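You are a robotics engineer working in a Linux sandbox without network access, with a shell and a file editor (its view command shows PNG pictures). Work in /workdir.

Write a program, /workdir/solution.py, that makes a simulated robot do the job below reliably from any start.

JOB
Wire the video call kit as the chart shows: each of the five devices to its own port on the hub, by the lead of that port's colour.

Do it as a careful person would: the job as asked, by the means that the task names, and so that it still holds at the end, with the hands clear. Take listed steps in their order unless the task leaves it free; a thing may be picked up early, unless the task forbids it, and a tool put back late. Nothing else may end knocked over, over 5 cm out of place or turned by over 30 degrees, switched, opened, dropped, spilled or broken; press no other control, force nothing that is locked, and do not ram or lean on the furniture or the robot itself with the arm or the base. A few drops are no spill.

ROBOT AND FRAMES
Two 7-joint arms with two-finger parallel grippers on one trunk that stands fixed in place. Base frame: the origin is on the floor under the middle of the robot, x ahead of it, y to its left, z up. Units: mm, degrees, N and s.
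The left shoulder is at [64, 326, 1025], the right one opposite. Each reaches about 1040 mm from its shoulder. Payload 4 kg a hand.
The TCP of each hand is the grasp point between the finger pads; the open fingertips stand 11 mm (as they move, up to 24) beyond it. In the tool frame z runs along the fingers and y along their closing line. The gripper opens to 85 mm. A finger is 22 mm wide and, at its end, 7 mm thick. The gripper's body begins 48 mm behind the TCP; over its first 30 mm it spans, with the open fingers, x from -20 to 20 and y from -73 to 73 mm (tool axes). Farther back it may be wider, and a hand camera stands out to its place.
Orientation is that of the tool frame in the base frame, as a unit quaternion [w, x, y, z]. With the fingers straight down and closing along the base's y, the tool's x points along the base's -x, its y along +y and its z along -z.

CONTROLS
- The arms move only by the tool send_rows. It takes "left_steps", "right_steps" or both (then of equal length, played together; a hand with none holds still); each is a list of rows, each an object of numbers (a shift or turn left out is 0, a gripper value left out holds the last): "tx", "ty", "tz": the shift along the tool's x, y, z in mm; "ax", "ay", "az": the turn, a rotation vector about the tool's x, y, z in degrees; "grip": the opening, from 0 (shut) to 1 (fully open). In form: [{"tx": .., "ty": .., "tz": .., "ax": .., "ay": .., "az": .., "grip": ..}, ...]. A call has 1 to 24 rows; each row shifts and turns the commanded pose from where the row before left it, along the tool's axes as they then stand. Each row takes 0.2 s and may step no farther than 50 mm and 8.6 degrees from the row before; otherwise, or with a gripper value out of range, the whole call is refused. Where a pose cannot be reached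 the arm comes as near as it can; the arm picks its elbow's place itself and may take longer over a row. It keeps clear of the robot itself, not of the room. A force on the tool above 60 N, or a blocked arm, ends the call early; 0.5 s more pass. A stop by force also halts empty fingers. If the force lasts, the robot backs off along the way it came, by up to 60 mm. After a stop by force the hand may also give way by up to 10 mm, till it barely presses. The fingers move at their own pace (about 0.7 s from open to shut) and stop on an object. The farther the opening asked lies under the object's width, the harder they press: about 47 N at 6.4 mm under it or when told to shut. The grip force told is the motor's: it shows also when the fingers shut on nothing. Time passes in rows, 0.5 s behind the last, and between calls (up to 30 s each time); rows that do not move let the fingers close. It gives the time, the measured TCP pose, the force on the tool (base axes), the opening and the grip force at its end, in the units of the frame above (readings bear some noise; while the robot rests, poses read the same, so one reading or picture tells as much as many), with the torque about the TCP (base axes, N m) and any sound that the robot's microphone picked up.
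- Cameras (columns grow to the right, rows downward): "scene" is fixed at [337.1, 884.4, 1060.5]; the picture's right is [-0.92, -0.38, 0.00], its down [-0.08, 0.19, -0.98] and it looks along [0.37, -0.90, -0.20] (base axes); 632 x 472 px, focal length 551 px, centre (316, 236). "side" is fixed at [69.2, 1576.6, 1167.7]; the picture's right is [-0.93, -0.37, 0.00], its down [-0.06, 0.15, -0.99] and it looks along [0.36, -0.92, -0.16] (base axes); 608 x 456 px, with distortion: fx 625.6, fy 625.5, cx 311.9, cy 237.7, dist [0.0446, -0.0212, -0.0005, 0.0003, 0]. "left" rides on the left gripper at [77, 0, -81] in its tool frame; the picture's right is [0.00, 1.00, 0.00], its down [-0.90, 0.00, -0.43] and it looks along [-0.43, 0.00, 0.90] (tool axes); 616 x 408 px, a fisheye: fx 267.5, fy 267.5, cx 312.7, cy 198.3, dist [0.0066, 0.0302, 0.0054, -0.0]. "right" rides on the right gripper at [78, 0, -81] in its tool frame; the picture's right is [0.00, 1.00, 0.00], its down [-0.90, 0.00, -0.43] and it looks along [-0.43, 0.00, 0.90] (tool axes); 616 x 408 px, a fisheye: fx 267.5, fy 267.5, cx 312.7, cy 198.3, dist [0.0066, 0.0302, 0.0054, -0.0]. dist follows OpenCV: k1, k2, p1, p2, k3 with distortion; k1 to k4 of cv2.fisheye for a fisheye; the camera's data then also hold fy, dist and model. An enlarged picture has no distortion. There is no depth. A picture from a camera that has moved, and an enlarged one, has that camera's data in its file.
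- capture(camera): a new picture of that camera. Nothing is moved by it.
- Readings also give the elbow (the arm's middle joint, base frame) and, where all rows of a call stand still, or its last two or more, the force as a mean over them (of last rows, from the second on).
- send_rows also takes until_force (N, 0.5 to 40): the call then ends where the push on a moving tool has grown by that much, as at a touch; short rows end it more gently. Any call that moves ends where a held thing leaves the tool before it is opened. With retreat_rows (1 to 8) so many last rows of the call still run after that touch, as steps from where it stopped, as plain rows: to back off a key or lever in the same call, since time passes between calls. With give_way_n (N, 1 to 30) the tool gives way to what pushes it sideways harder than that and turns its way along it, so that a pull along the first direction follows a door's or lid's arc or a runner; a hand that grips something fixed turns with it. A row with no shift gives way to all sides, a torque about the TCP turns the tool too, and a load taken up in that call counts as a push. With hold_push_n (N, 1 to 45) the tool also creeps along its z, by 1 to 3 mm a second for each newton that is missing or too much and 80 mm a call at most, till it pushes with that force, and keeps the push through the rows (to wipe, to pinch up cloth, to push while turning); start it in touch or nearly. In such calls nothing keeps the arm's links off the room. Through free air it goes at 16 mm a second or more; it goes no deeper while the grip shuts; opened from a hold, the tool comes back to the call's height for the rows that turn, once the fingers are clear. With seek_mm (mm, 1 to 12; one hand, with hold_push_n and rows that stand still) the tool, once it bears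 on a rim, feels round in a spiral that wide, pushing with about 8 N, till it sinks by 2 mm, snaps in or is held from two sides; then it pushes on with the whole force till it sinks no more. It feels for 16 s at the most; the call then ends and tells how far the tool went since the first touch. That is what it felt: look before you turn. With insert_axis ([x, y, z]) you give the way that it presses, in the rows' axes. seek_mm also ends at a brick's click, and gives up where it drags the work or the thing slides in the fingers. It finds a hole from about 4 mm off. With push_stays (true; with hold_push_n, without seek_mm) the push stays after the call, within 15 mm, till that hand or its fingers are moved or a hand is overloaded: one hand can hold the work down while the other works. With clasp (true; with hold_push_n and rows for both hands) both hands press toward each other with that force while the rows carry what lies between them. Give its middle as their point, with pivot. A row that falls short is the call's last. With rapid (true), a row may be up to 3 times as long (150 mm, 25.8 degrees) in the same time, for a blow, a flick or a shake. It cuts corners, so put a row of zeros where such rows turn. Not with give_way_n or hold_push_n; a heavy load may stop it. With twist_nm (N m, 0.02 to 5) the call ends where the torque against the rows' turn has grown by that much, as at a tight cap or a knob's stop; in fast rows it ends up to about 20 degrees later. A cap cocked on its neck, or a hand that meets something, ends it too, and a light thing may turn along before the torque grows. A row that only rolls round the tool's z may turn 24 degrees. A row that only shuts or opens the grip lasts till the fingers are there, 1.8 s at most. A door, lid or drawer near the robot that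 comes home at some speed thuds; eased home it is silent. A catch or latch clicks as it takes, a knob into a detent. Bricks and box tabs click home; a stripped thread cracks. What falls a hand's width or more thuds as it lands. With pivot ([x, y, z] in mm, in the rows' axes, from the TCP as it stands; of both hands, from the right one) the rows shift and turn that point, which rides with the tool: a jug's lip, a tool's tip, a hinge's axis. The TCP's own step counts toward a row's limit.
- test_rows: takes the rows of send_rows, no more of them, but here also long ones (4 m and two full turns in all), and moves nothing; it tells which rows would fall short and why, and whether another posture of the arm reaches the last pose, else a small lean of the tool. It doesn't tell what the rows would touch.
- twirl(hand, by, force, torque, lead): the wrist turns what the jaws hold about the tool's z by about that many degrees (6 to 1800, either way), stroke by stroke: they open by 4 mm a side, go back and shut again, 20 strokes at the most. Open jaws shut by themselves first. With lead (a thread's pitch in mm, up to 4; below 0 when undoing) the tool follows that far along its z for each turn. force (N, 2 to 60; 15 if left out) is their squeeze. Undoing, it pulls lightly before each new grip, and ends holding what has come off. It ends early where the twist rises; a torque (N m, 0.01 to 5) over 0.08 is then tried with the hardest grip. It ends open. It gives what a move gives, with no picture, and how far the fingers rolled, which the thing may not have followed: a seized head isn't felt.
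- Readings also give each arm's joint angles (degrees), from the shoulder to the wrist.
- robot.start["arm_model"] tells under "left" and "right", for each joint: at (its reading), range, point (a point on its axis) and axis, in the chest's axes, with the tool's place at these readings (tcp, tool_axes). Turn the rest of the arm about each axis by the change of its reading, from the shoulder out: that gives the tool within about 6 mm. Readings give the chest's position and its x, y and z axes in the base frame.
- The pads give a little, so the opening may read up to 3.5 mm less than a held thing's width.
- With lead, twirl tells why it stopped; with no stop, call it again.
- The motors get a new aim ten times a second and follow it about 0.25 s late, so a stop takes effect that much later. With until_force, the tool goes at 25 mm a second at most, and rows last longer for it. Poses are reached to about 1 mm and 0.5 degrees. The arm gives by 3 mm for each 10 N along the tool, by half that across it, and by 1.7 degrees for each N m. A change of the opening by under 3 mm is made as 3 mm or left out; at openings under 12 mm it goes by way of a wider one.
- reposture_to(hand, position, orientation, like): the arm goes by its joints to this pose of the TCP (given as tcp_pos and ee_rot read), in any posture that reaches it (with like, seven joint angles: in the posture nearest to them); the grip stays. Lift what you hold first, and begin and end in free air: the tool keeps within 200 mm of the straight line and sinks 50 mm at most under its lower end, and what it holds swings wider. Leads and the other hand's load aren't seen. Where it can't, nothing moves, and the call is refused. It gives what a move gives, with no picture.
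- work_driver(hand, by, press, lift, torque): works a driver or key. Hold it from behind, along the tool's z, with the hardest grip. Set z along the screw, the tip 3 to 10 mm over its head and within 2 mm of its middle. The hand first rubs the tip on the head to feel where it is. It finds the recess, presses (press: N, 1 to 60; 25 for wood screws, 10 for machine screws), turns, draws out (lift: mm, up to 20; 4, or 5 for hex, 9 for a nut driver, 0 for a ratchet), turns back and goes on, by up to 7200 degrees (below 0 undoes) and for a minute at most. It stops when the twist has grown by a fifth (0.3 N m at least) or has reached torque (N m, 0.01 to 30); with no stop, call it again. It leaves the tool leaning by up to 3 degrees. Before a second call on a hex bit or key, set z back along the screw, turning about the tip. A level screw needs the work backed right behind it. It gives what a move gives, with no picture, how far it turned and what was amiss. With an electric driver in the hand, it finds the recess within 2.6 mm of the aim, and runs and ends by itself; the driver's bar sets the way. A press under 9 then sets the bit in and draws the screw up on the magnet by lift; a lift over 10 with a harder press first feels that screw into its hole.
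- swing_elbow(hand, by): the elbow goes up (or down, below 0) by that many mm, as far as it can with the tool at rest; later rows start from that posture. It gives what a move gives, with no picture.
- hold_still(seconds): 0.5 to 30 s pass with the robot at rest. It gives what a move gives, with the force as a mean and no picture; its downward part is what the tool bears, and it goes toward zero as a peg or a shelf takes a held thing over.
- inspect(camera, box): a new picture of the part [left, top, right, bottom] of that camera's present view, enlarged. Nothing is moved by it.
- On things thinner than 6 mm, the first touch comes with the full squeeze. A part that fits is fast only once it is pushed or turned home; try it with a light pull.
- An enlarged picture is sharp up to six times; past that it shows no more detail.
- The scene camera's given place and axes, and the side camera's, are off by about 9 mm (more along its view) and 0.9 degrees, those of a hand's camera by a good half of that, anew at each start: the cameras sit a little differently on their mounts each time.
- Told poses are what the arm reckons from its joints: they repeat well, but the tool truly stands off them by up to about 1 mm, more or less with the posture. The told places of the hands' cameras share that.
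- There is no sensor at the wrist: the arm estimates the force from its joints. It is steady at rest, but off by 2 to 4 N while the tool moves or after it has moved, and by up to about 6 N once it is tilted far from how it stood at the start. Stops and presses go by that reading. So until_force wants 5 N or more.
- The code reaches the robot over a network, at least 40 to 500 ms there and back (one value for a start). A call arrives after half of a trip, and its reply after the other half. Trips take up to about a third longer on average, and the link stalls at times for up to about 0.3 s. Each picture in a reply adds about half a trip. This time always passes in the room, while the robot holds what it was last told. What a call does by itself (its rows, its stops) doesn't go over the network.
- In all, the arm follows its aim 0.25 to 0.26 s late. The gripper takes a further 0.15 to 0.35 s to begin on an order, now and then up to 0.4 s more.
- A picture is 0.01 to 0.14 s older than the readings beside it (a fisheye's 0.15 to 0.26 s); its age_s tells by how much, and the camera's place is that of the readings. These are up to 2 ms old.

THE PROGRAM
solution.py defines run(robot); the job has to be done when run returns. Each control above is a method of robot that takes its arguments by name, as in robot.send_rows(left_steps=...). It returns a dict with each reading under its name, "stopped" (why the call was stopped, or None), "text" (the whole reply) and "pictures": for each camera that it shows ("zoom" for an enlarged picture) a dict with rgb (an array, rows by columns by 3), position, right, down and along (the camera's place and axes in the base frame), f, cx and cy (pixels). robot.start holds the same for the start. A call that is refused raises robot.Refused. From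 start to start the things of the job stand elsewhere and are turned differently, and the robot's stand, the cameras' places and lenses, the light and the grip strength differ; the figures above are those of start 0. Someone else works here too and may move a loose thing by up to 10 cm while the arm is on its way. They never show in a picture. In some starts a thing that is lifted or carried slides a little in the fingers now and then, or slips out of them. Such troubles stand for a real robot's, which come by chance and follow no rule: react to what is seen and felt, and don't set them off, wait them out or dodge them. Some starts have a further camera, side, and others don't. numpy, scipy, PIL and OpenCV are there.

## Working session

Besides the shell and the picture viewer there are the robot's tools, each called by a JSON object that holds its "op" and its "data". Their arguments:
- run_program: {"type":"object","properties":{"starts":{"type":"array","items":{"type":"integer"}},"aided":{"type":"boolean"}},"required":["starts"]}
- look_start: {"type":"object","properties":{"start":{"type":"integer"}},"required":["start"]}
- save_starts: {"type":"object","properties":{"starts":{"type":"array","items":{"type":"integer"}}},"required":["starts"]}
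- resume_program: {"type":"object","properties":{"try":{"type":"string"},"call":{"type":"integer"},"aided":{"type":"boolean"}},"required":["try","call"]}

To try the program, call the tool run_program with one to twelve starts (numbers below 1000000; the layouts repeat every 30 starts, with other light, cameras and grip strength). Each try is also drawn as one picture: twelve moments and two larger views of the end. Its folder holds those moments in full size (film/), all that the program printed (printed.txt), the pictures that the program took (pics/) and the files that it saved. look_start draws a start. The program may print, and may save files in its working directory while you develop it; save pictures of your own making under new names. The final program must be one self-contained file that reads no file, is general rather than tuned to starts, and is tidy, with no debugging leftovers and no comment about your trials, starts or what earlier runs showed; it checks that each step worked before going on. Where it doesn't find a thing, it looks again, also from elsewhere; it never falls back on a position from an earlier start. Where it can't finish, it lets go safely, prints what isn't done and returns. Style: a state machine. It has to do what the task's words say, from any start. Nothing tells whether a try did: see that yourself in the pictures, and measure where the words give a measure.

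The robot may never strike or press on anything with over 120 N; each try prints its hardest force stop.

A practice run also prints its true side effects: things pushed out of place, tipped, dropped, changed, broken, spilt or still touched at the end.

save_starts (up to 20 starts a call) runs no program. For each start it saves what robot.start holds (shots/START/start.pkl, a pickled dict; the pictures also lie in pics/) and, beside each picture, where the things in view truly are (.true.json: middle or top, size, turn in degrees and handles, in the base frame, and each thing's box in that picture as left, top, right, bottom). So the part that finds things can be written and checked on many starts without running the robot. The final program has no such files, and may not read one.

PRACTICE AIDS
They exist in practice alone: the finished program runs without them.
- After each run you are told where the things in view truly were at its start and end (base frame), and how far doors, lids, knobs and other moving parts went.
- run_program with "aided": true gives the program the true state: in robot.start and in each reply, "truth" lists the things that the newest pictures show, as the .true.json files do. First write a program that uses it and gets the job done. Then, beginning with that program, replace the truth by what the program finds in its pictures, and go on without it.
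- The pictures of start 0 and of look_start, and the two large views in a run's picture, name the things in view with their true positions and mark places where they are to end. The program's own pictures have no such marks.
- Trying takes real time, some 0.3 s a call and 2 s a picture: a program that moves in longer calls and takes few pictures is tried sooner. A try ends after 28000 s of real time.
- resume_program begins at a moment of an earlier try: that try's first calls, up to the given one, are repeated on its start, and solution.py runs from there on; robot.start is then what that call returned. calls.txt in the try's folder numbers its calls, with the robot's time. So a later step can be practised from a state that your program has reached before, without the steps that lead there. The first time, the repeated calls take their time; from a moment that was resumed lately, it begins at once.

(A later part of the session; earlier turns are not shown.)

{"op": "run_program", "data": {"starts": [540,542,543,544,546,547,548,550,551,552,553,554]}}

```text
start 540: the program ran to its end; ended at 1468 s after 703 calls; force stops 0; side effects: none; picture: runs/030_start540/film.png
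truly, at the start (base frame, mm): blue lead middle [642.0, 183.0, 742.0]; blue plug middle [645.0, 305.0, 745.0], turned -7.0 degrees; blue plug middle [689.0, 299.0, 745.0], turned -8.0 degrees; yellow lead middle [606.0, -246.0, 744.0]; yellow plug middle [540.0, -161.0, 747.0], turned 28.0 degrees; yellow plug middle [577.0, -143.0, 747.0], turned 24.0 degrees; green lead middle [547.0, -9.0, 743.0]; green plug middle [568.0, 108.0, 747.0], turned -21.0 degrees; green plug middle [609.0, 93.0, 747.0], turned -21.0 degrees; red lead middle [543.0, 193.0, 743.0]; red plug middle [551.0, 314.0, 746.0], turned -6.0 degrees; red plug middle [595.0, 309.0, 746.0], turned -6.0 degrees; white lead middle [652.0, -173.0, 743.0]; white plug middle [641.0, -6.0, 746.0], turned -6.0 degrees; white plug middle [682.0, -24.0, 746.0], turned 0.0 degrees
truly, at the end (base frame, mm): blue lead middle [598.0, 323.0, 761.0]; blue plug middle [689.0, 154.0, 781.0], turned -90.0 degrees; blue plug middle [689.0, 449.0, 782.0], turned 91.0 degrees; yellow lead middle [603.0, 256.0, 763.0]; yellow plug middle [692.0, 198.0, 782.0], turned -90.0 degrees; yellow plug middle [692.0, 318.0, 782.0], turned -90.0 degrees; green lead middle [586.0, 11.0, 761.0]; green plug middle [691.0, 109.0, 782.0], turned -90.0 degrees; green plug middle [691.0, -90.0, 782.0], turned -91.0 degrees; red lead middle [621.0, -85.0, 767.0]; red plug middle [692.0, -208.0, 782.0], turned -90.0 degrees; red plug middle [691.0, 22.0, 782.0], turned -91.0 degrees; white lead middle [592.0, -137.0, 763.0]; white plug middle [689.0, -335.0, 782.0], turned -91.0 degrees; white plug middle [689.0, 65.0, 782.0], turned -88.0 degrees

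start 542: the program ran to its end; ended at 1231 s after 579 calls; force stops 0; side effects: none; picture: runs/030_start542/film.png
truly, at the start (base frame, mm): blue lead middle [667.0, 171.0, 742.0]; blue plug middle [638.0, 301.0, 745.0], turned 10.0 degrees; blue plug middle [682.0, 309.0, 745.0], turned 10.0 degrees; yellow lead middle [626.0, -281.0, 743.0]; yellow plug middle [588.0, -182.0, 747.0], turned 9.0 degrees; yellow plug middle [631.0, -175.0, 747.0], turned 9.0 degrees; green lead middle [588.0, -14.0, 743.0]; green plug middle [571.0, 102.0, 747.0], turned 4.0 degrees; green plug middle [615.0, 105.0, 747.0], turned 4.0 degrees; red lead middle [546.0, 348.0, 743.0]; red plug middle [584.0, 467.0, 746.0], turned -28.0 degrees; red plug middle [622.0, 446.0, 746.0], turned -28.0 degrees; white lead middle [678.0, -217.0, 773.0]; white plug middle [621.0, -81.0, 746.0], turned 17.0 degrees; white plug middle [663.0, -68.0, 746.0], turned 17.0 degrees
truly, at the end (base frame, mm): blue lead middle [582.0, 313.0, 769.0]; blue plug middle [689.0, 448.0, 782.0], turned -86.0 degrees; blue plug middle [689.0, 154.0, 782.0], turned 89.0 degrees; yellow lead middle [601.0, 259.0, 770.0]; yellow plug middle [690.0, 198.0, 782.0], turned -91.0 degrees; yellow plug middle [692.0, 317.0, 782.0], turned -90.0 degrees; green lead middle [587.0, 14.0, 761.0]; green plug middle [691.0, 109.0, 782.0], turned -90.0 degrees; green plug middle [691.0, -90.0, 782.0], turned -90.0 degrees; red lead middle [584.0, -93.0, 763.0]; red plug middle [692.0, 22.0, 782.0], turned -90.0 degrees; red plug middle [692.0, -208.0, 782.0], turned -90.0 degrees; white lead middle [577.0, -134.0, 759.0]; white plug middle [689.0, -335.0, 782.0], turned -91.0 degrees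; white plug middle [689.0, 66.0, 782.0], turned 90.0 degrees

start 543: the program ran to its end; ended at 1759 s after 676 calls; force stops 0; side effects: none; picture: runs/030_start543/film.png
truly, at the start (base frame, mm): blue lead middle [663.0, 275.0, 742.0]; blue plug middle [644.0, 408.0, 745.0], turned 6.0 degrees; blue plug middle [688.0, 412.0, 745.0], turned 6.0 degrees; yellow lead middle [564.0, -200.0, 745.0]; yellow plug middle [548.0, -93.0, 747.0], turned -2.0 degrees; yellow plug middle [585.0, -98.0, 747.0], turned 0.0 degrees; green lead middle [536.0, 70.0, 743.0]; green plug middle [543.0, 190.0, 747.0], turned -14.0 degrees; green plug middle [586.0, 179.0, 747.0], turned -14.0 degrees; red lead middle [586.0, 469.0, 743.0]; red plug middle [634.0, 585.0, 746.0], turned -33.0 degrees; red plug middle [671.0, 561.0, 746.0], turned -33.0 degrees; white lead middle [585.0, -103.0, 742.0]; white plug middle [625.0, 52.0, 746.0], turned -22.0 degrees; white plug middle [666.0, 35.0, 746.0], turned -23.0 degrees
truly, at the end (base frame, mm): blue lead middle [580.0, 355.0, 760.0]; blue plug middle [689.0, 499.0, 782.0], turned -88.0 degrees; blue plug middle [689.0, 204.0, 782.0], turned -91.0 degrees; yellow lead middle [602.0, 309.0, 765.0]; yellow plug middle [691.0, 248.0, 782.0], turned -91.0 degrees; yellow plug middle [692.0, 368.0, 782.0], turned -90.0 degrees; green lead middle [623.0, 50.0, 770.0]; green plug middle [691.0, 159.0, 782.0], turned -89.0 degrees; green plug middle [691.0, -40.0, 782.0], turned -91.0 degrees; red lead middle [583.0, -42.0, 768.0]; red plug middle [692.0, 72.0, 782.0], turned -90.0 degrees; red plug middle [692.0, -158.0, 782.0], turned -90.0 degrees; white lead middle [577.0, -84.0, 756.0];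 white plug middle [689.0, 115.0, 782.0], turned 91.0 degrees; white plug middle [689.0, -285.0, 782.0], turned -90.0 degrees

start 544: the program ran to its end; ended at 2825 s after 1050 calls; force stops 0; side effects: none; picture: runs/030_start544/film.png
truly, at the start (base frame, mm): blue lead middle [598.0, 329.0, 742.0]; blue plug middle [640.0, 460.0, 745.0], turned -27.0 degrees; blue plug middle [679.0, 439.0, 745.0], turned -27.0 degrees; yellow lead middle [595.0, -201.0, 743.0]; yellow plug middle [540.0, -109.0, 747.0], turned 19.0 degrees; yellow plug middle [582.0, -96.0, 747.0], turned 19.0 degrees; green lead middle [563.0, 3.0, 743.0]; green plug middle [528.0, 118.0, 747.0], turned 6.0 degrees; green plug middle [572.0, 123.0, 747.0], turned 6.0 degrees; red lead middle [510.0, 269.0, 742.0]; red plug middle [523.0, 393.0, 746.0], turned -16.0 degrees; red plug middle [565.0, 381.0, 746.0], turned -16.0 degrees; white lead middle [572.0, -151.0, 747.0]; white plug middle [640.0, -13.0, 746.0], turned -30.0 degrees; white plug middle [678.0, -35.0, 746.0], turned -31.0 degrees
truly, at the end (base frame, mm): blue lead middle [604.0, 354.0, 758.0]; blue plug middle [689.0, 205.0, 781.0], turned -93.0 degrees; blue plug middle [690.0, 500.0, 781.0], turned -90.0 degrees; yellow lead middle [597.0, 299.0, 767.0]; yellow plug middle [692.0, 368.0, 782.0], turned 91.0 degrees; yellow plug middle [691.0, 248.0, 782.0], turned -90.0 degrees; green lead middle [637.0, 21.0, 774.0]; green plug middle [690.0, 159.0, 782.0], turned -88.0 degrees; green plug middle [691.0, -40.0, 782.0], turned -89.0 degrees; red lead middle [642.0, -13.0, 776.0]; red plug middle [692.0, 72.0, 782.0], turned -90.0 degrees; red plug middle [691.0, -158.0, 782.0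], turned -89.0 degrees; white lead middle [578.0, -94.0, 754.0]; white plug middle [689.0, -285.0, 782.0], turned 90.0 degrees; white plug middle [689.0, 116.0, 782.0], turned -90.0 degrees

start 546: the program ran to its end; ended at 1314 s after 591 calls; force stops 0; side effects: none; picture: runs/030_start546/film.png
truly, at the start (base frame, mm): blue lead middle [630.0, 175.0, 743.0]; blue plug middle [613.0, 292.0, 745.0], turned -15.0 degrees; blue plug middle [655.0, 281.0, 745.0], turned -15.0 degrees; yellow lead middle [597.0, -197.0, 743.0]; yellow plug middle [544.0, -104.0, 747.0], turned 18.0 degrees; yellow plug middle [586.0, -90.0, 747.0], turned 18.0 degrees; green lead middle [548.0, -21.0, 743.0]; green plug middle [522.0, 69.0, 747.0], turned -12.0 degrees; green plug middle [565.0, 59.0, 747.0], turned -12.0 degrees; red lead middle [589.0, 340.0, 743.0]; red plug middle [626.0, 458.0, 746.0], turned -24.0 degrees; red plug middle [666.0, 440.0, 746.0], turned -24.0 degrees; white lead middle [637.0, -74.0, 743.0]; white plug middle [641.0, 89.0, 746.0], turned -22.0 degrees; white plug middle [682.0, 72.0, 746.0], turned -22.0 degrees
truly, at the end (base frame, mm): blue lead middle [641.0, 292.0, 769.0]; blue plug middle [689.0, 450.0, 782.0], turned -90.0 degrees; blue plug middle [689.0, 154.0, 782.0], turned -90.0 degrees; yellow lead middle [593.0, 260.0, 760.0]; yellow plug middle [691.0, 318.0, 782.0], turned -90.0 degrees; yellow plug middle [691.0, 198.0, 782.0], turned -90.0 degrees; green lead middle [604.0, -5.0, 757.0]; green plug middle [691.0, 110.0, 782.0], turned -89.0 degrees; green plug middle [691.0, -90.0, 782.0], turned -90.0 degrees; red lead middle [584.0, -90.0, 762.0]; red plug middle [691.0, 22.0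, 782.0], turned -90.0 degrees; red plug middle [691.0, -208.0, 782.0], turned -90.0 degrees; white lead middle [577.0, -141.0, 754.0]; white plug middle [689.0, 66.0, 782.0], turned -90.0 degrees; white plug middle [689.0, -335.0, 782.0], turned -91.0 degrees

start 547: the program ran to its end; ended at 1703 s after 623 calls; force stops 0; side effects: none; picture: runs/030_start547/film.png
truly, at the start (base frame, mm): blue lead middle [575.0, 308.0, 742.0]; blue plug middle [624.0, 436.0, 745.0], turned -30.0 degrees; blue plug middle [662.0, 413.0, 745.0], turned -30.0 degrees; yellow lead middle [593.0, -200.0, 743.0]; yellow plug middle [532.0, -112.0, 747.0], turned 23.0 degrees; yellow plug middle [572.0, -95.0, 747.0], turned 23.0 degrees; green lead middle [559.0, -1.0, 743.0]; green plug middle [515.0, 101.0, 747.0], turned 15.0 degrees; green plug middle [558.0, 112.0, 747.0], turned 15.0 degrees; red lead middle [637.0, 403.0, 746.0]; red plug middle [599.0, 520.0, 746.0], turned 7.0 degrees; red plug middle [642.0, 526.0, 746.0], turned 7.0 degrees; white lead middle [614.0, -30.0, 746.0]; white plug middle [620.0, 128.0, 746.0], turned -12.0 degrees; white plug middle [664.0, 119.0, 746.0], turned -12.0 degrees
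truly, at the end (base frame, mm): blue lead middle [594.0, 349.0, 768.0]; blue plug middle [689.0, 204.0, 782.0], turned -91.0 degrees; blue plug middle [690.0, 500.0, 782.0], turned -89.0 degrees; yellow lead middle [593.0, 311.0, 762.0]; yellow plug middle [692.0, 368.0, 782.0], turned -90.0 degrees; yellow plug middle [692.0, 248.0, 782.0], turned -90.0 degrees; green lead middle [609.0, 54.0, 763.0]; green plug middle [691.0, -40.0, 782.0], turned -91.0 degrees; green plug middle [691.0, 160.0, 782.0], turned -90.0 degrees; red lead middle [585.0, -46.0, 761.0]; red plug middle [692.0, 72.0, 782.0], turned -90.0 degrees; red plug middle [692.0, -158.0, 782.0], turned -90.0 degrees; white lead middle [576.0, -83.0, 762.0]; white plug middle [689.0, 115.0, 782.0], turned 92.0 degrees; white plug middle [689.0, -285.0, 782.0], turned -91.0 degrees

start 548: the program ran to its end; ended at 1270 s after 661 calls; force stops 0; side effects: none; picture: runs/030_start548/film.png
truly, at the start (base frame, mm): blue lead middle [616.0, 143.0, 742.0]; blue plug middle [562.0, 272.0, 745.0], turned 1.0 degrees; blue plug middle [606.0, 273.0, 745.0], turned 1.0 degrees; yellow lead middle [563.0, -297.0, 743.0]; yellow plug middle [515.0, -200.0, 747.0], turned 14.0 degrees; yellow plug middle [558.0, -190.0, 747.0], turned 14.0 degrees; green lead middle [546.0, -61.0, 743.0]; green plug middle [564.0, 58.0, 747.0], turned -19.0 degrees; green plug middle [606.0, 43.0, 747.0], turned -19.0 degrees; red lead middle [678.0, 340.0, 748.0]; red plug middle [635.0, 443.0, 746.0], turned 33.0 degrees; red plug middle [671.0, 467.0, 746.0], turned 33.0 degrees; white lead middle [659.0, -190.0, 742.0]; white plug middle [640.0, -39.0, 746.0], turned 14.0 degrees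; white plug middle [682.0, -29.0, 746.0], turned 14.0 degrees
truly, at the end (base frame, mm): blue lead middle [581.0, 248.0, 760.0]; blue plug middle [690.0, 400.0, 782.0], turned -90.0 degrees; blue plug middle [689.0, 104.0, 782.0], turned -91.0 degrees; yellow lead middle [592.0, 208.0, 762.0]; yellow plug middle [692.0, 267.0, 782.0], turned -90.0 degrees; yellow plug middle [691.0, 148.0, 782.0], turned -90.0 degrees; green lead middle [587.0, -39.0, 760.0]; green plug middle [691.0, 59.0, 782.0], turned -89.0 degrees; green plug middle [691.0, -140.0, 782.0], turned -91.0 degrees; red lead middle [585.0, -132.0, 764.0]; red plug middle [692.0, -28.0, 782.0], turned -89.0 degrees; red plug middle [690.0, -258.0, 782.0], turned -90.0 degrees; white lead middle [602.0, -187.0, 759.0]; white plug middle [689.0, -385.0, 782.0], turned -91.0 degrees; white plug middle [689.0, 15.0, 782.0], turned -89.0 degrees

start 550: the program ran to its end; ended at 1858 s after 682 calls; force stops 0; side effects: none; picture: runs/030_start550/film.png
truly, at the start (base frame, mm): blue lead middle [641.0, 278.0, 742.0]; blue plug middle [633.0, 415.0, 745.0], turned -6.0 degrees; blue plug middle [677.0, 410.0, 745.0], turned -6.0 degrees; yellow lead middle [529.0, -207.0, 743.0]; yellow plug middle [508.0, -102.0, 747.0], turned -1.0 degrees; yellow plug middle [552.0, -103.0, 747.0], turned -1.0 degrees; green lead middle [604.0, 61.0, 743.0]; green plug middle [549.0, 167.0, 747.0], turned 17.0 degrees; green plug middle [591.0, 180.0, 747.0], turned 17.0 degrees; red lead middle [612.0, 403.0, 743.0]; red plug middle [594.0, 503.0, 746.0], turned 32.0 degrees; red plug middle [632.0, 526.0, 746.0], turned 32.0 degrees; white lead middle [652.0, -35.0,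 743.0]; white plug middle [641.0, 119.0, 746.0], turned 7.0 degrees; white plug middle [685.0, 124.0, 746.0], turned 7.0 degrees
truly, at the end (base frame, mm): blue lead middle [604.0, 351.0, 761.0]; blue plug middle [690.0, 204.0, 782.0], turned -91.0 degrees; blue plug middle [689.0, 500.0, 782.0], turned -89.0 degrees; yellow lead middle [591.0, 306.0, 768.0]; yellow plug middle [692.0, 368.0, 782.0], turned -90.0 degrees; yellow plug middle [691.0, 248.0, 782.0], turned -91.0 degrees; green lead middle [586.0, 59.0, 762.0]; green plug middle [691.0, 159.0, 782.0], turned -89.0 degrees; green plug middle [691.0, -40.0, 782.0], turned -91.0 degrees; red lead middle [591.0, -31.0, 766.0]; red plug middle [692.0, 72.0, 782.0], turned -90.0 degrees; red plug middle [691.0, -158.0, 782.0], turned -90.0 degrees; white lead middle [576.0, -78.0, 769.0]; white plug middle [689.0, 116.0, 782.0], turned -89.0 degrees; white plug middle [689.0, -285.0, 782.0], turned 90.0 degrees

start 551: the program ran to its end; ended at 1467 s after 706 calls; force stops 0; side effects: none; picture: runs/030_start551/film.png
truly, at the start (base frame, mm): blue lead middle [626.0, 162.0, 742.0]; blue plug middle [621.0, 302.0, 745.0], turned -24.0 degrees; blue plug middle [662.0, 285.0, 745.0], turned -24.0 degrees; yellow lead middle [531.0, -218.0, 743.0]; yellow plug middle [508.0, -113.0, 747.0], turned 0.0 degrees; yellow plug middle [552.0, -113.0, 747.0], turned 0.0 degrees; green lead middle [591.0, 13.0, 743.0]; green plug middle [552.0, 124.0, 747.0], turned 15.0 degrees; green plug middle [595.0, 135.0, 747.0], turned 15.0 degrees; red lead middle [597.0, 368.0, 743.0]; red plug middle [572.0, 475.0, 746.0], turned 25.0 degrees; red plug middle [611.0, 494.0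, 746.0], turned 25.0 degrees; white lead middle [645.0, -127.0, 742.0]; white plug middle [627.0, 32.0, 746.0], turned -2.0 degrees; white plug middle [671.0, 31.0, 746.0], turned -2.0 degrees
truly, at the end (base frame, mm): blue lead middle [585.0, 297.0, 760.0]; blue plug middle [689.0, 448.0, 782.0], turned -86.0 degrees; blue plug middle [689.0, 154.0, 782.0], turned -91.0 degrees; yellow lead middle [591.0, 258.0, 764.0]; yellow plug middle [692.0, 318.0, 782.0], turned -90.0 degrees; yellow plug middle [691.0, 198.0, 782.0], turned -90.0 degrees; green lead middle [612.0, -23.0, 779.0]; green plug middle [691.0, 109.0, 782.0], turned -89.0 degrees; green plug middle [691.0, -90.0, 782.0], turned -90.0 degrees; red lead middle [586.0, -91.0, 762.0]; red plug middle [692.0, 22.0, 782.0], turned -90.0 degrees; red plug middle [691.0, -208.0, 782.0], turned -90.0 degrees; white lead middle [582.0, -140.0, 764.0]; white plug middle [689.0, -335.0, 782.0], turned -90.0 degrees; white plug middle [689.0, 65.0, 782.0], turned 90.0 degrees

start 552: the program ran to its end; ended at 1665 s after 649 calls; force stops 0; side effects: none; picture: runs/030_start552/film.png
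truly, at the start (base frame, mm): blue lead middle [639.0, 277.0, 742.0]; blue plug middle [639.0, 417.0, 745.0], turned -18.0 degrees; blue plug middle [681.0, 403.0, 745.0], turned -19.0 degrees; yellow lead middle [535.0, -149.0, 743.0]; yellow plug middle [543.0, -42.0, 747.0], turned -16.0 degrees; yellow plug middle [585.0, -54.0, 747.0], turned -16.0 degrees; green lead middle [572.0, 71.0, 743.0]; green plug middle [556.0, 190.0, 747.0], turned -2.0 degrees; green plug middle [600.0, 188.0, 747.0], turned -5.0 degrees; red lead middle [643.0, 473.0, 743.0]; red plug middle [647.0, 565.0, 746.0], turned 29.0 degrees; red plug middle [685.0, 586.0, 746.0], turned 28.0 degrees; white lead middle [641.0, -53.0, 742.0]; white plug middle [611.0, 103.0, 746.0], turned 2.0 degrees; white plug middle [653.0, 106.0, 746.0], turned 4.0 degrees
truly, at the end (base frame, mm): blue lead middle [602.0, 403.0, 761.0]; blue plug middle [689.0, 254.0, 782.0], turned -91.0 degrees; blue plug middle [690.0, 549.0, 782.0], turned -89.0 degrees; yellow lead middle [593.0, 348.0, 763.0]; yellow plug middle [691.0, 417.0, 782.0], turned -89.0 degrees; yellow plug middle [692.0, 297.0, 782.0], turned -89.0 degrees; green lead middle [610.0, 91.0, 767.0]; green plug middle [691.0, 210.0, 782.0], turned 89.0 degrees; green plug middle [691.0, 9.0, 782.0], turned -89.0 degrees; red lead middle [630.0, 4.0, 779.0]; red plug middle [692.0, 121.0, 782.0], turned 92.0 degrees; red plug middle [692.0, -108.0, 782.0], turned -90.0 degrees; white lead middle [576.0, -35.0, 755.0]; white plug middle [689.0, 166.0, 782.0], turned -90.0 degrees; white plug middle [689.0, -235.0, 782.0], turned -92.0 degrees

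start 553: the program ran to its end; ended at 1485 s after 638 calls; force stops 0; side effects: none; picture: runs/030_start553/film.png
truly, at the start (base frame, mm): blue lead middle [616.0, 244.0, 742.0]; blue plug middle [623.0, 384.0, 745.0], turned -25.0 degrees; blue plug middle [663.0, 365.0, 745.0], turned -25.0 degrees; yellow lead middle [521.0, -201.0, 743.0]; yellow plug middle [526.0, -94.0, 747.0], turned -15.0 degrees; yellow plug middle [568.0, -105.0, 747.0], turned -15.0 degrees; green lead middle [526.0, 55.0, 743.0]; green plug middle [532.0, 174.0, 747.0], turned -13.0 degrees; green plug middle [574.0, 164.0, 747.0], turned -13.0 degrees; red lead middle [631.0, 444.0, 743.0]; red plug middle [647.0, 542.0, 746.0], turned 14.0 degrees; red plug middle [690.0, 553.0, 746.0], turned 14.0 degrees; white lead middle [628.0, -43.0, 742.0]; white plug middle [644.0, 116.0, 746.0], turned -14.0 degrees; white plug middle [687.0, 105.0, 746.0], turned -14.0 degrees
truly, at the end (base frame, mm): blue lead middle [582.0, 300.0, 757.0]; blue plug middle [689.0, 154.0, 782.0], turned -90.0 degrees; blue plug middle [689.0, 450.0, 782.0], turned 90.0 degrees; yellow lead middle [602.0, 262.0, 763.0]; yellow plug middle [691.0, 198.0, 782.0], turned -91.0 degrees; yellow plug middle [691.0, 318.0, 782.0], turned -90.0 degrees; green lead middle [618.0, -1.0, 774.0]; green plug middle [691.0, 110.0, 782.0], turned -89.0 degrees; green plug middle [691.0, -90.0, 782.0], turned -90.0 degrees; red lead middle [588.0, -89.0, 768.0]; red plug middle [691.0, 22.0, 782.0], turned -89.0 degrees; red plug middle [692.0, -208.0, 782.0], turned -90.0 degrees; white lead middle [579.0, -143.0, 766.0]; white plug middle [689.0, -335.0, 782.0], turned 89.0 degrees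; white plug middle [688.0, 65.0, 781.0], turned 92.0 degrees

start 554: the program ran to its end; ended at 1330 s after 640 calls; force stops 0; side effects: none; picture: runs/030_start554/film.png
truly, at the start (base frame, mm): blue lead middle [642.0, 277.0, 742.0]; blue plug middle [634.0, 410.0, 745.0], turned 3.0 degrees; blue plug middle [678.0, 412.0, 745.0], turned 3.0 degrees; yellow lead middle [536.0, -233.0, 743.0]; yellow plug middle [514.0, -128.0, 747.0], turned 0.0 degrees; yellow plug middle [558.0, -129.0, 747.0], turned 0.0 degrees; green lead middle [606.0, -14.0, 743.0]; green plug middle [594.0, 84.0, 747.0], turned 26.0 degrees; green plug middle [634.0, 104.0, 747.0], turned 26.0 degrees; red lead middle [625.0, 207.0, 745.0]; red plug middle [634.0, 327.0, 746.0], turned -6.0 degrees; red plug middle [677.0, 323.0, 746.0], turned -6.0 degrees; white lead middle [672.0, -147.0, 742.0]; white plug middle [638.0, -2.0, 746.0], turned 23.0 degrees; white plug middle [678.0, 16.0, 746.0], turned 23.0 degrees
truly, at the end (base frame, mm): blue lead middle [584.0, 306.0, 758.0]; blue plug middle [689.0, 154.0, 782.0], turned -91.0 degrees; blue plug middle [689.0, 450.0, 781.0], turned 91.0 degrees; yellow lead middle [591.0, 257.0, 767.0]; yellow plug middle [691.0, 317.0, 782.0], turned -89.0 degrees; yellow plug middle [691.0, 198.0, 782.0], turned -90.0 degrees; green lead middle [593.0, 27.0, 762.0]; green plug middle [691.0, 109.0, 782.0], turned -89.0 degrees; green plug middle [691.0, -90.0, 782.0], turned -90.0 degrees; red lead middle [603.0, -94.0, 765.0]; red plug middle [692.0, -208.0, 781.0], turned -90.0 degrees; red plug middle [691.0, 21.0, 782.0], turned -89.0 degrees; white lead middle [585.0, -137.0, 757.0]; white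 plug middle [689.0, -335.0, 782.0], turned -90.0 degrees; white plug middle [689.0, 65.0, 782.0], turned 90.0 degrees
```

```bash
cd /workdir; cp solution.py tmp/solution_030.py; mkdir -p tmp/src_030; cp src/p*.py tmp/src_030/; ls runs | tail -5; wc -l src/p*.py solution.py; ./py mv.py $(cd runs; ls -d 030*) | head -200
```

```text
030_start550
030_start551
030_start552
030_start553
030_start554
   363 src/p1_base.py
   201 src/p2_kit.py
   301 src/p3_vision.py
   472 src/p4_plan.py
   503 src/p5_job.py
  1864 solution.py
  3704 total
##### 030_start540 131g 254g 370b 
  623 move l blue on side [553 411] [600 464] 90 -52] c(z11 p-1 side) w11.1 SHORT | 
  726 pull l blue cord [607 402] [580 515] [0 1] 60] cord750.6 w2.1 | 828b 
  954 r white [639 -6] -> -336 [599 24] w21.6 THUD g3 e2/11@24 SEAT | 1284w 1411r 1691r 
  1826 pull l yellow cord [629 -40] [559 140] [0 1] 64] cord746.9 w0.0 | 
  1895 pull r yellow cord [591 -147] [579 40] [0 1] 75] cord742.1 w2.7 | 2030y 2264y 
##### 030_start542 140b 377b 526y 770y 909w 1160w 1316g 1442g 1544r 1820r 
##### 030_start543 162g 298g 
  454 l blue [643 408] -> 499 [580 214] w18.1 lay | 571b 
  831 pull l blue cord [575 259] [580 139] [0 -1] 45] cord748.7 w2.4 | 951b 1085y 1329y 
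  1464 l red [633 584] -> 71 [620 -214] BARREDno | 
  1471 pull r white cord [593 -23] [600 -86] [-0 1] 81] cord742.2 w2.7 | 1586w 1885w 2015r 2309r 
##### 030_start544 
  155 move r yellow [583 -98] [596 -135] [620 65] 90 0] w16.0 | 373r 545r 717b 956b 
  1098 l yellow [675 1] -> 369 [560 234] w16.4 STOPPED lay | 
  1272 l yellow [630 33] -> 369 [560 234]  | 1355g 
  1505 r green [671 151] -> -40 w16.0 STOPPED lay | 
  1647 r green [530 -74] -> -40 c(z15 p-21) w17.2 lay | 1778g 1924y 
  2150 pull l yellow cord [537 315] [580 190] [0 -1] 44] cord748.8 w2.0 | 
  2252 replug l yellow [691 368] -> 369 [560 259] w16.0 POP e7/13@10 SEAT | 
  2439 move l yellow on side [539 301] [600 165] -90 52] c(z9 p0 side) w14.0 SHORT | 
  2546 l yellow [619 223] -> 248 g21.4 w14.0 lay | 
  2653 l yellow [608 218] -> 248 c(z7 p1 side) | 
  2672 pull l yellow cord [590 265] [580 165] [0 -1] 50] cord748.5 w2.4 | 
  2784 l yellow [584 183] -> 248 c(z8 p0 side) | 
  2802 move l yellow on side [585 184] [600 165] -90 52] c(z10 p-0 side) w14.0 SHORT | 
  2891 l yellow [614 222] -> 248 c(z10 p-0 side) | 
  2910 pull l yellow cord [580 299] [580 490] [-0 1] 84] cord742.6 w3.2 | 3038y 
  3185 pull r white cord [616 -180] [601 -160] [-0 1] 140] cord742.6 w2.4 | 3291w 3560w 
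##### 030_start546 150y 382y 499w 
  814 pull r white cord [580 -248] [579 -335] [-0 -1] 57] cord752.9 w1.6 | 930w 1074g 1205g 1340r 1609r 1730b 1857b 
##### 030_start547 153y 415y 547r 877r 1023b 1275b 
  1422 move l white [621 127] [596 420] [619 -61] -90 0] w20.8 | 1722w 2023w 2168g 2336g 
##### 030_start548 154g 272g 389b 516b 649y 874y 
  988 r white [639 -39] -> -386 [600 -26] w21.4 e0/0@25 e3/10@20 SEAT | 1300w 
  1445 clear l blue [691 399] [560 103] 0 0] w17.2 POP | 1551r 1837r 1963b 
##### 030_start550 164y 404y 552g 
  691 pull l green cord [589 140] [580 -36] [0 -1] 50] cordNone | 
  758 pull l green cord [585 122] [580 -36] [0 -1] 68] cord742.5 w2.9 | 904g 1027r 1346r 1473b 1734b 
  1874 move l white [640 118] [595 346] [560 -136] -90 0] w21.7 | 2174w 2461w 
##### 030_start551 137b 265b 398y 624y 741g 
  859 pull l green cord [607 102] [579 -61] [-0 -1] 79] cordNone | 914w 1169w 1292r 1578r 
  1688 pull l green cord [594 94] [619 -61] [-0 -1] 98] cord742.6 w3.2 | 
  1834 move r green on side [576 85] [599 -86] 90 -52] c(z6 p-1 side) w13.9 SHORT | 
  1970 replug l green [690 110] -> 109 [619 -126] w16.0 POP e4/13@14 SEAT | 2193g 
##### 030_start552 175g 330g 468b 724b 866y 1092y 
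  1220 r white [610 104] -> -236 [580 -76] g12.6 w20.8 STOPPED lay | 
  1390 r white [649 104] -> -236 [579 -51] g14.4 BARREDNone | 
  1414 pull r white cord [584 5] [600 -61] [-0 1] 119] cord742.2 w2.9 | 1537w 1676w 
  1808 pull l red cord [632 433] [579 239] [-0 1] 130] cord742.2 w2.6 | 1971r 2107r 
##### 030_start553 138y 
  368 l yellow [561 275] -> 318 c(z7 p0 side) | 
  388 pull l yellow cord [568 217] [560 340] [0 1] 58] cord742.2 w2.6 | 491y 618r 932r 
  1050 move l white [644 117] [595 421] [600 -60] -90 0] w21.4 | 1359w 1516w 1661g 1774g 1927b 2167b 
##### 030_start554 143b 398b 536y 748y 
  896 r green [634 100] -> -91 BARREDNone | 914g 1131g 1234w 1520w 
  1635 l red [633 457] -> 21 [599 -139] g21.0 BARRED53.0 | 
  1646 l red [662 442] -> 21 [599 -139] g26.1 BARRED58.5 | 
  1655 pull l red cord [628 391] [580 490] [0 1] 62] cord743.3 w3.1 | 1762r 2037r 
```

```bash
cd /workdir; cat build.py; cat src/p1_base.py
```

```text
import sys,re
args=sys.argv[1:]
final='--final' in args; args=[a for a in args if a!='--final']
out='solution.py'
if '-o' in args: i=args.index('-o'); out=args[i+1]; args=args[:i]+args[i+2:]
import glob
parts=sorted(glob.glob('/workdir/src/p*.py'))
t=''.join(open(p).read() for p in parts)
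if final:
    t=''.join(l for l in t.splitlines(True) if '#DEV' not in l)
    t=t.replace('except self.robot.Refused as refusal:','except self.robot.Refused:')
else:
    t+=''.join(open('/workdir/src/'+a+'.py').read() for a in ['dev']+args)
open('/workdir/'+out,'w').write(t); compile(t,out,'exec'); print(out,len(t.splitlines()),'lines')
"""Wire a video call kit: every lead joins the two ports that bear its colour.

Lengths are in mm and angles in degrees, in the base frame. A plug's frame has its origin in the
middle of the body, x toward the nose and z up. The ports stand in a row and face the robot.
"""
from collections import Counter, namedtuple
from enum import Enum, auto
from functools import lru_cache, partial
from itertools import permutations, product

import cv2
import numpy as np
from scipy.optimize import least_squares
from scipy.spatial.transform import Rotation

Shape = namedtuple("Shape", "colour kind width height nose nose_width")
SHAPES = {shape.colour: shape for shape in (
    Shape("red", "round", 12, 12, 14, 3.5),
    Shape("green", "flat", 16, 14, 13, 11.7),
    Shape("blue", "flat", 17, 11, 9, 12),
    Shape("yellow", "flat", 16, 14, 13, 11.7),
    Shape("white", "flat", 21, 12, 9, 14),
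)}
COLOURS = list(SHAPES)
BODY, RELIEF, CORD = 30.0, 10.0, 4.0   # lengths of a plug's body and strain relief; cord diameter
FRAME = np.array([30.0, 22.0])         # the coloured frame round a port
PORT_HEIGHT = 41.8                     # of the ports over the table
KIT_HEIGHT = 135.0                     # of the tallest front among the devices
SLACK = 210.0                          # by which a cord is longer than the way between its ports
FULL_OPENING = 85.0
TIP = 24.0                             # nearly shut fingertips beyond the TCP
X, Y, Z = np.eye(3)


# ---------------------------------------------------------------- geometry

def unit(v):
    return v / (np.linalg.norm(v, axis=-1, keepdims=True) + 1e-12)


def turn(vector):
    """The rotation matrix of a rotation vector."""
    return Rotation.from_rotvec(vector, degrees=True).as_matrix()


def turn_between(a, b):
    """The rotation vector, in a's axes, that takes a to b."""
    return Rotation.from_matrix(a.T @ b).as_rotvec(degrees=True)


def wrap(angle):
    return (angle + 180) % 360 - 180


def heading(v):
    return np.degrees(np.arctan2(v[1], v[0]))


def tool_axes(yaw=0.0, tilt=0.0, lean=0.0):
    """Fingers down, camera behind them; tilted back toward the camera, leant to the right."""
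    return turn(yaw * Z) @ turn(lean * X) @ turn(-tilt * Y) @ np.diag([-1.0, 1.0, -1.0])


def grid(*axes):
    return np.stack(np.meshgrid(*axes, indexing="ij"), -1).reshape(-1, len(axes))


class View:
    """A camera's place and lens, with its picture if it has one."""

    def __init__(self, data):
        self.rgb = data.get("rgb")
        self.position = np.array(data["position"], float)
        u, _, v = np.linalg.svd(np.array([data["right"], data["down"], data["along"]], float).T)
        self.axes = u @ v
        self.focal = data["f"]
        self.centre = np.array([data["cx"], data["cy"]], float)
        self.fisheye = data["dist"] if data.get("model") == "fisheye" else None
        self.blind = []

    def placed(self, position, axes):
        view = object.__new__(View)
        view.__dict__.update(self.__dict__, position=position, axes=axes)
        return view

    def corrected(self, error):
        """This view, shifted and turned in its own axes by a mounting error."""
        return self.placed(self.position + self.axes @ error[:3], self.axes @ turn(error[3:]))

    def project(self, points):
        c = (points - self.position) @ self.axes
        if self.fisheye is None:
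            return self.centre + self.focal * c[..., :2] / np.maximum(c[..., 2:], 1e-3)
        angle = np.arctan2(np.linalg.norm(c[..., :2], axis=-1, keepdims=True), c[..., 2:])
        radius = angle * np.polyval([*self.fisheye[::-1], 1], angle ** 2)
        return self.centre + self.focal * radius * unit(c[..., :2])

    def sees(self, points, margin=0):
        pixels = self.project(points)
        return ((pixels > margin) & (pixels < np.array(self.rgb.shape[1::-1]) - margin)).all(-1)

    def silhouette(self, points):
        return cv2.convexHull(self.project(points).astype(np.float32))

    def within(self, silhouette, points, margin=0.0):
        return np.array([cv2.pointPolygonTest(silhouette, pixel, True) > -margin
                         for pixel in self.project(points).tolist()], bool)

    def sample(self, image, points):
        """The image's values at a two-dimensional array of points."""
        pixels = np.clip(self.project(points) - 0.5, -9, 9999).astype(np.float32)
        return cv2.remap(image, pixels, None, cv2.INTER_LINEAR)


# ---------------------------------------------------------------- arms

class Arm:
    """One arm with its gripper and camera. Rows continue from the aim, so the aim is tracked."""

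    def __init__(self, robot, name, readings):
        self.robot, self.name, self.readings = robot, name, readings
        self.sounds = ""
        self.side = 1 if name == "left" else -1
        self.read_model(readings["arm_model"][name])
        self.aim = self.pose
        position, axes = self.pose
        lens = View(readings["pictures"][name])
        self.mount = lens.placed(axes.T @ (lens.position - position), axes.T @ lens.axes)
        self.mount_error = np.zeros(6)

    def read_model(self, model):
        """Link lengths and joint senses, from the arm stretched out with all joints at zero."""
        chest = np.array(self.readings["chest axes"]).T
        origin = np.array(self.readings["chest position"])
        points = np.array([*model["point"], model["tcp"]]) @ chest.T + origin
        axes = unit(np.array([*model["axis"], *model["tool_axes"]]) @ chest.T)
        for i, angle in enumerate(model["at"]):
            back = turn(-angle * axes[i])
            points[i + 1:] = (points[i + 1:] - points[i]) @ back.T + points[i]
            axes[i + 1:] = axes[i + 1:] @ back.T
        self.shoulder = np.array([*points[0, :2], points[1, 2]])
        self.upper, self.fore, self.hand = np.diff(points[1::2, 2])
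        self.sense = np.ones(7)
        self.sense[::2] = np.sign(axes[:7:2, 2])
        self.zero_axes = axes[7:].T
        self.limits = np.array(model["range"]) + [4, -4]

    @property
    def pose(self):
        w, x, y, z = self.readings[self.name + "_ee_rot"]
        return (np.array(self.readings[self.name + "_tcp_pos"], float),
                Rotation.from_quat([x, y, z, w]).as_matrix())

    @property
    def joints(self):
        return np.array(self.readings[self.name + "_joint angles"])

    @property
    def flipped(self):
        return bool(self.joints[5] < 0)

    @property
    def force(self):
        return np.array(self.readings[self.name + "_ft_force"])

    @property
    def opening(self):
        return self.readings[self.name + "_grip_width"]

    def note(self, reply):
        self.readings = reply
        self.sounds += str(reply.get("heard", ""))

    def heard(self, sound):
        """Whether this sound came since it was last asked for."""
        came, self.sounds = sound in self.sounds, self.sounds.replace(sound, "")
        return came

    def spare_reach(self, position, axes):
        wrist = position - self.hand * axes[:, 2]
        return self.upper + self.fore - np.linalg.norm(wrist - self.shoulder)

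    def posture(self, position, axes, flipped):
        """Joint angles for a pose, elbow up and out; None if it is out of reach."""
        if self.spare_reach(position, axes) < 8:
            return None
        wrist = position - self.hand * axes[:, 2] - self.shoulder
        distance, toward = np.linalg.norm(wrist), unit(wrist)
        along = (self.upper ** 2 - self.fore ** 2 + distance ** 2) / (2 * distance)
        up = unit(Z - toward[2] * toward) * np.sqrt(max(self.upper ** 2 - along ** 2, 0))
        for swivel in (60, 45, 75, 30):
            elbow = along * toward + turn(-self.side * swivel * toward) @ up
            frame, angles = np.eye(3), []
            for link in (elbow, wrist - elbow, axes[:, 2]):
                v = frame.T @ unit(link)
                angles += [heading(v), np.degrees(np.arccos(np.clip(v[2], -1, 1)))]
                frame = frame @ turn(angles[-2] * Z) @ turn(angles[-1] * Y)
            angles.append(heading((frame.T @ axes @ self.zero_axes.T)[:, 0]))
            if flipped:
                angles[4:] = angles[4] + 180, -angles[5], angles[6] + 180
            angles = wrap(np.array(angles) * self.sense)
            if (angles > self.limits[:, 0]).all() and (angles < self.limits[:, 1]).all():
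                return angles
        return None

    def can_follow(self, poses, flipped):
        """Whether the arm reaches all along these poses with its wrist this way round."""
        if any(self.spare_reach(*pose) < 12 for pose in poses):
            return False
        last = None
        for (position, axes), (goal, goal_axes) in zip(poses, poses[1:]):
            rotation = turn_between(axes, goal_axes)
            for share in np.linspace(0, 1, int(np.linalg.norm(rotation) / 25) + 2):
                angles = self.posture(position + share * (goal - position),
                                      axes @ turn(share * rotation), flipped)
                if angles is None or (last is not None and np.abs(angles - last).max() > 180):
                    return False
                last = angles
        return True

    def arrived(self, within=4.0):
        (position, axes), (aim, aim_axes) = self.pose, self.aim
        return (np.linalg.norm(position - aim) < within
                and np.linalg.norm(turn_between(axes, aim_axes)) < within)

    def reckon(self):
        """In free air, take the pose for the aim if long moves have let them drift apart."""
        if not self.arrived(2):
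            self.aim = self.pose

    def jump(self, position, axes, flipped=None):
        """Go through free air by the joints; the wrist stays as it is unless told or forced."""
        for flip in ((self.flipped, not self.flipped) if flipped is None else (flipped,)):
            like = self.posture(position, axes, flip)
            if like is None:
                continue
            x, y, z, w = Rotation.from_matrix(axes).as_quat().tolist()
            try:
                self.note(self.robot.reposture_to(
                    hand=self.name, position=position.tolist(), orientation=[w, x, y, z],
                    like=like.tolist()))
            except self.robot.Refused as refusal:
                log("refused", self.name, position, refusal)  #DEV
                continue
            self.aim = self.pose if self.readings["stopped"] else (position, axes)
            log_arm("jump", self)  #DEV
            return not self.readings["stopped"] and self.arrived()
        return False

    def send(self, rows, aims, **options):
        """Play rows that lead through these aims. False if they were stopped or fell short.

        A touch leaves the aim on the rows' line; any other stop leaves it where the tool is.
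        """
        self.note(self.robot.send_rows(**{self.name + "_steps": rows}, **options))
        stopped = "out of reach" if "out of reach" in self.readings["text"] else self.readings["stopped"]
        if not stopped:
            self.aim = aims[-1]
        elif "row's line" in stopped:
            line = [(a + share * (b - a), axes @ turn(share * turn_between(axes, next_axes)))
                    for (a, axes), (b, next_axes) in zip([self.aim, *aims], aims)
                    for share in np.linspace(0, 1, 20)]
            self.aim = min(line, key=lambda pose: np.linalg.norm(pose[0] - self.pose[0]))
        else:
            self.aim = self.pose
        log_arm("rows %d %s" % (len(rows), options or ""), self)  #DEV
        if stopped == "out of reach": log("SHORT", [l for l in self.readings["text"].splitlines() if "out of reach" in l])  #DEV
        return not stopped

    def move(self, *poses, step=40.0, opening=None, **options):
        """Move along straight lines through the poses. False if the move was stopped."""
        rows, aims = [], []
        position, axes = self.aim
        for goal, goal_axes in poses:
            shift, rotation = goal - position, turn_between(axes, goal_axes)
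            count = int(max(np.linalg.norm(shift) / step, np.linalg.norm(rotation) / 8)) + 1
            for _ in range(count):
                values = (np.r_[axes.T @ shift, rotation] / count).tolist()
                rows.append(dict(zip(("tx", "ty", "tz", "ax", "ay", "az"), values)))
                position, axes = position + shift / count, axes @ turn(rotation / count)
                aims.append((position, axes))
        if opening is not None:
            rows[0]["grip"] = float(opening / FULL_OPENING)
        return all(self.send(rows[first:first + 24], aims[first:first + 24], **options)
                   for first in range(0, len(rows), 24))

    def haul(self, poses, force):
        """Carry something through the poses, feeling for a pull. False if that was cut short."""
        for goal, goal_axes in poses:
            position, axes = self.aim
            shift, rotation = goal - position, turn_between(axes, goal_axes)
            count = int(max(np.linalg.norm(shift) / 150, np.linalg.norm(rotation) / 25)) + 1
            for share in np.arange(1, count + 1) / count:
                stop = position + share * shift, axes @ turn(share * rotation)
                if not (self.move(stop, step=14, until_force=force) and self.arrived(12)):
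                    return False
                self.reckon()
                self.spread_elbow()
        return True

    def settle(self, pose, step=10.0):
        """Move to a pose in free air, and take out what the readings then show to be amiss."""
        self.move(pose, step=step)
        for _ in range(2):
            shift, rotation = pose[0] - self.pose[0], turn_between(self.pose[1], pose[1])
            if np.linalg.norm(shift) > 0.7 or np.linalg.norm(rotation) > 0.7:
                self.move((self.aim[0] + 0.8 * shift, self.aim[1] @ turn(0.8 * rotation)))

    def shift(self, by, **options):
        return self.move((self.aim[0] + by, self.aim[1]), **options)

    def grip(self, opening):
        self.send([{"grip": float(opening / FULL_OPENING)}], [self.aim])
        return self.opening

    def rest(self, seconds=0.5):
        self.note(self.robot.hold_still(seconds=seconds))

    def swing_up(self, height):
        """Raise the tool by turning the whole arm about the shoulder, which needs no other joint."""
        position, axes = self.aim
        way = position - self.shoulder
        angle = np.degrees((height - position[2]) / np.linalg.norm(way))
        swings = [turn(share * angle * unit(np.cross(way, Z))) for share in np.linspace(0.25, 1, 4)]
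        self.move(*((self.shoulder + swing @ way, swing @ axes) for swing in swings))

    def spread_elbow(self):
        """Bring the elbow back out if it has drifted up over the shoulder, where the joints run out."""
        position, axes = self.pose
        wanted = self.posture(position, axes, self.flipped)
        outward = self.side * np.cross(Z, position - self.hand * axes[:, 2] - self.shoulder)
        outside = (self.readings[self.name + "_elbow"] - self.shoulder) @ outward > 0
        if outside and wanted is not None and abs(wanted[1]) - abs(self.joints[1]) > 7:
            now, then = self.upper * np.cos(np.radians([self.joints[1], wanted[1]]))
            self.note(self.robot.swing_elbow(hand=self.name, by=float(then - now)))
            self.aim = self.pose
            log_arm("swing %.0f %s" % (then - now, wanted.round().astype(int).tolist()), self)  #DEV

    def camera(self, position, axes):
        """The hand camera as it stands with the tool at this pose."""
        told = self.mount.placed(position + axes @ self.mount.position, axes @ self.mount.axes)
        return told.corrected(self.mount_error)

    def facing(self, target, axes, distance, pitch=0.0):
        """The TCP's place from which the camera sees the target so far ahead of its middle."""
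        camera = self.camera(np.zeros(3), axes)
        return target - distance * camera.axes @ turn(-pitch * X)[:, 2] - camera.position

    def zoom(self, points):
        """An enlarged picture of the points, with the camera's place as told; None if unseen."""
        pixels = self.camera(*self.pose).project(points)
        size = self.mount.rgb.shape[1::-1]
        low, high = np.clip(pixels.min(0), 0, size), np.clip(pixels.max(0), 0, size)
        if min(high - low) < 12:
            return None
        box = [int(v) for v in (*low, *np.ceil(high))]
        reply = self.robot.inspect(camera=self.name, box=box)
        keep(self, reply)  #DEV
        return View(reply["pictures"]["zoom"])

    def look(self, points):
        view = self.zoom(points)
        return view and view.corrected(self.mount_error)
```

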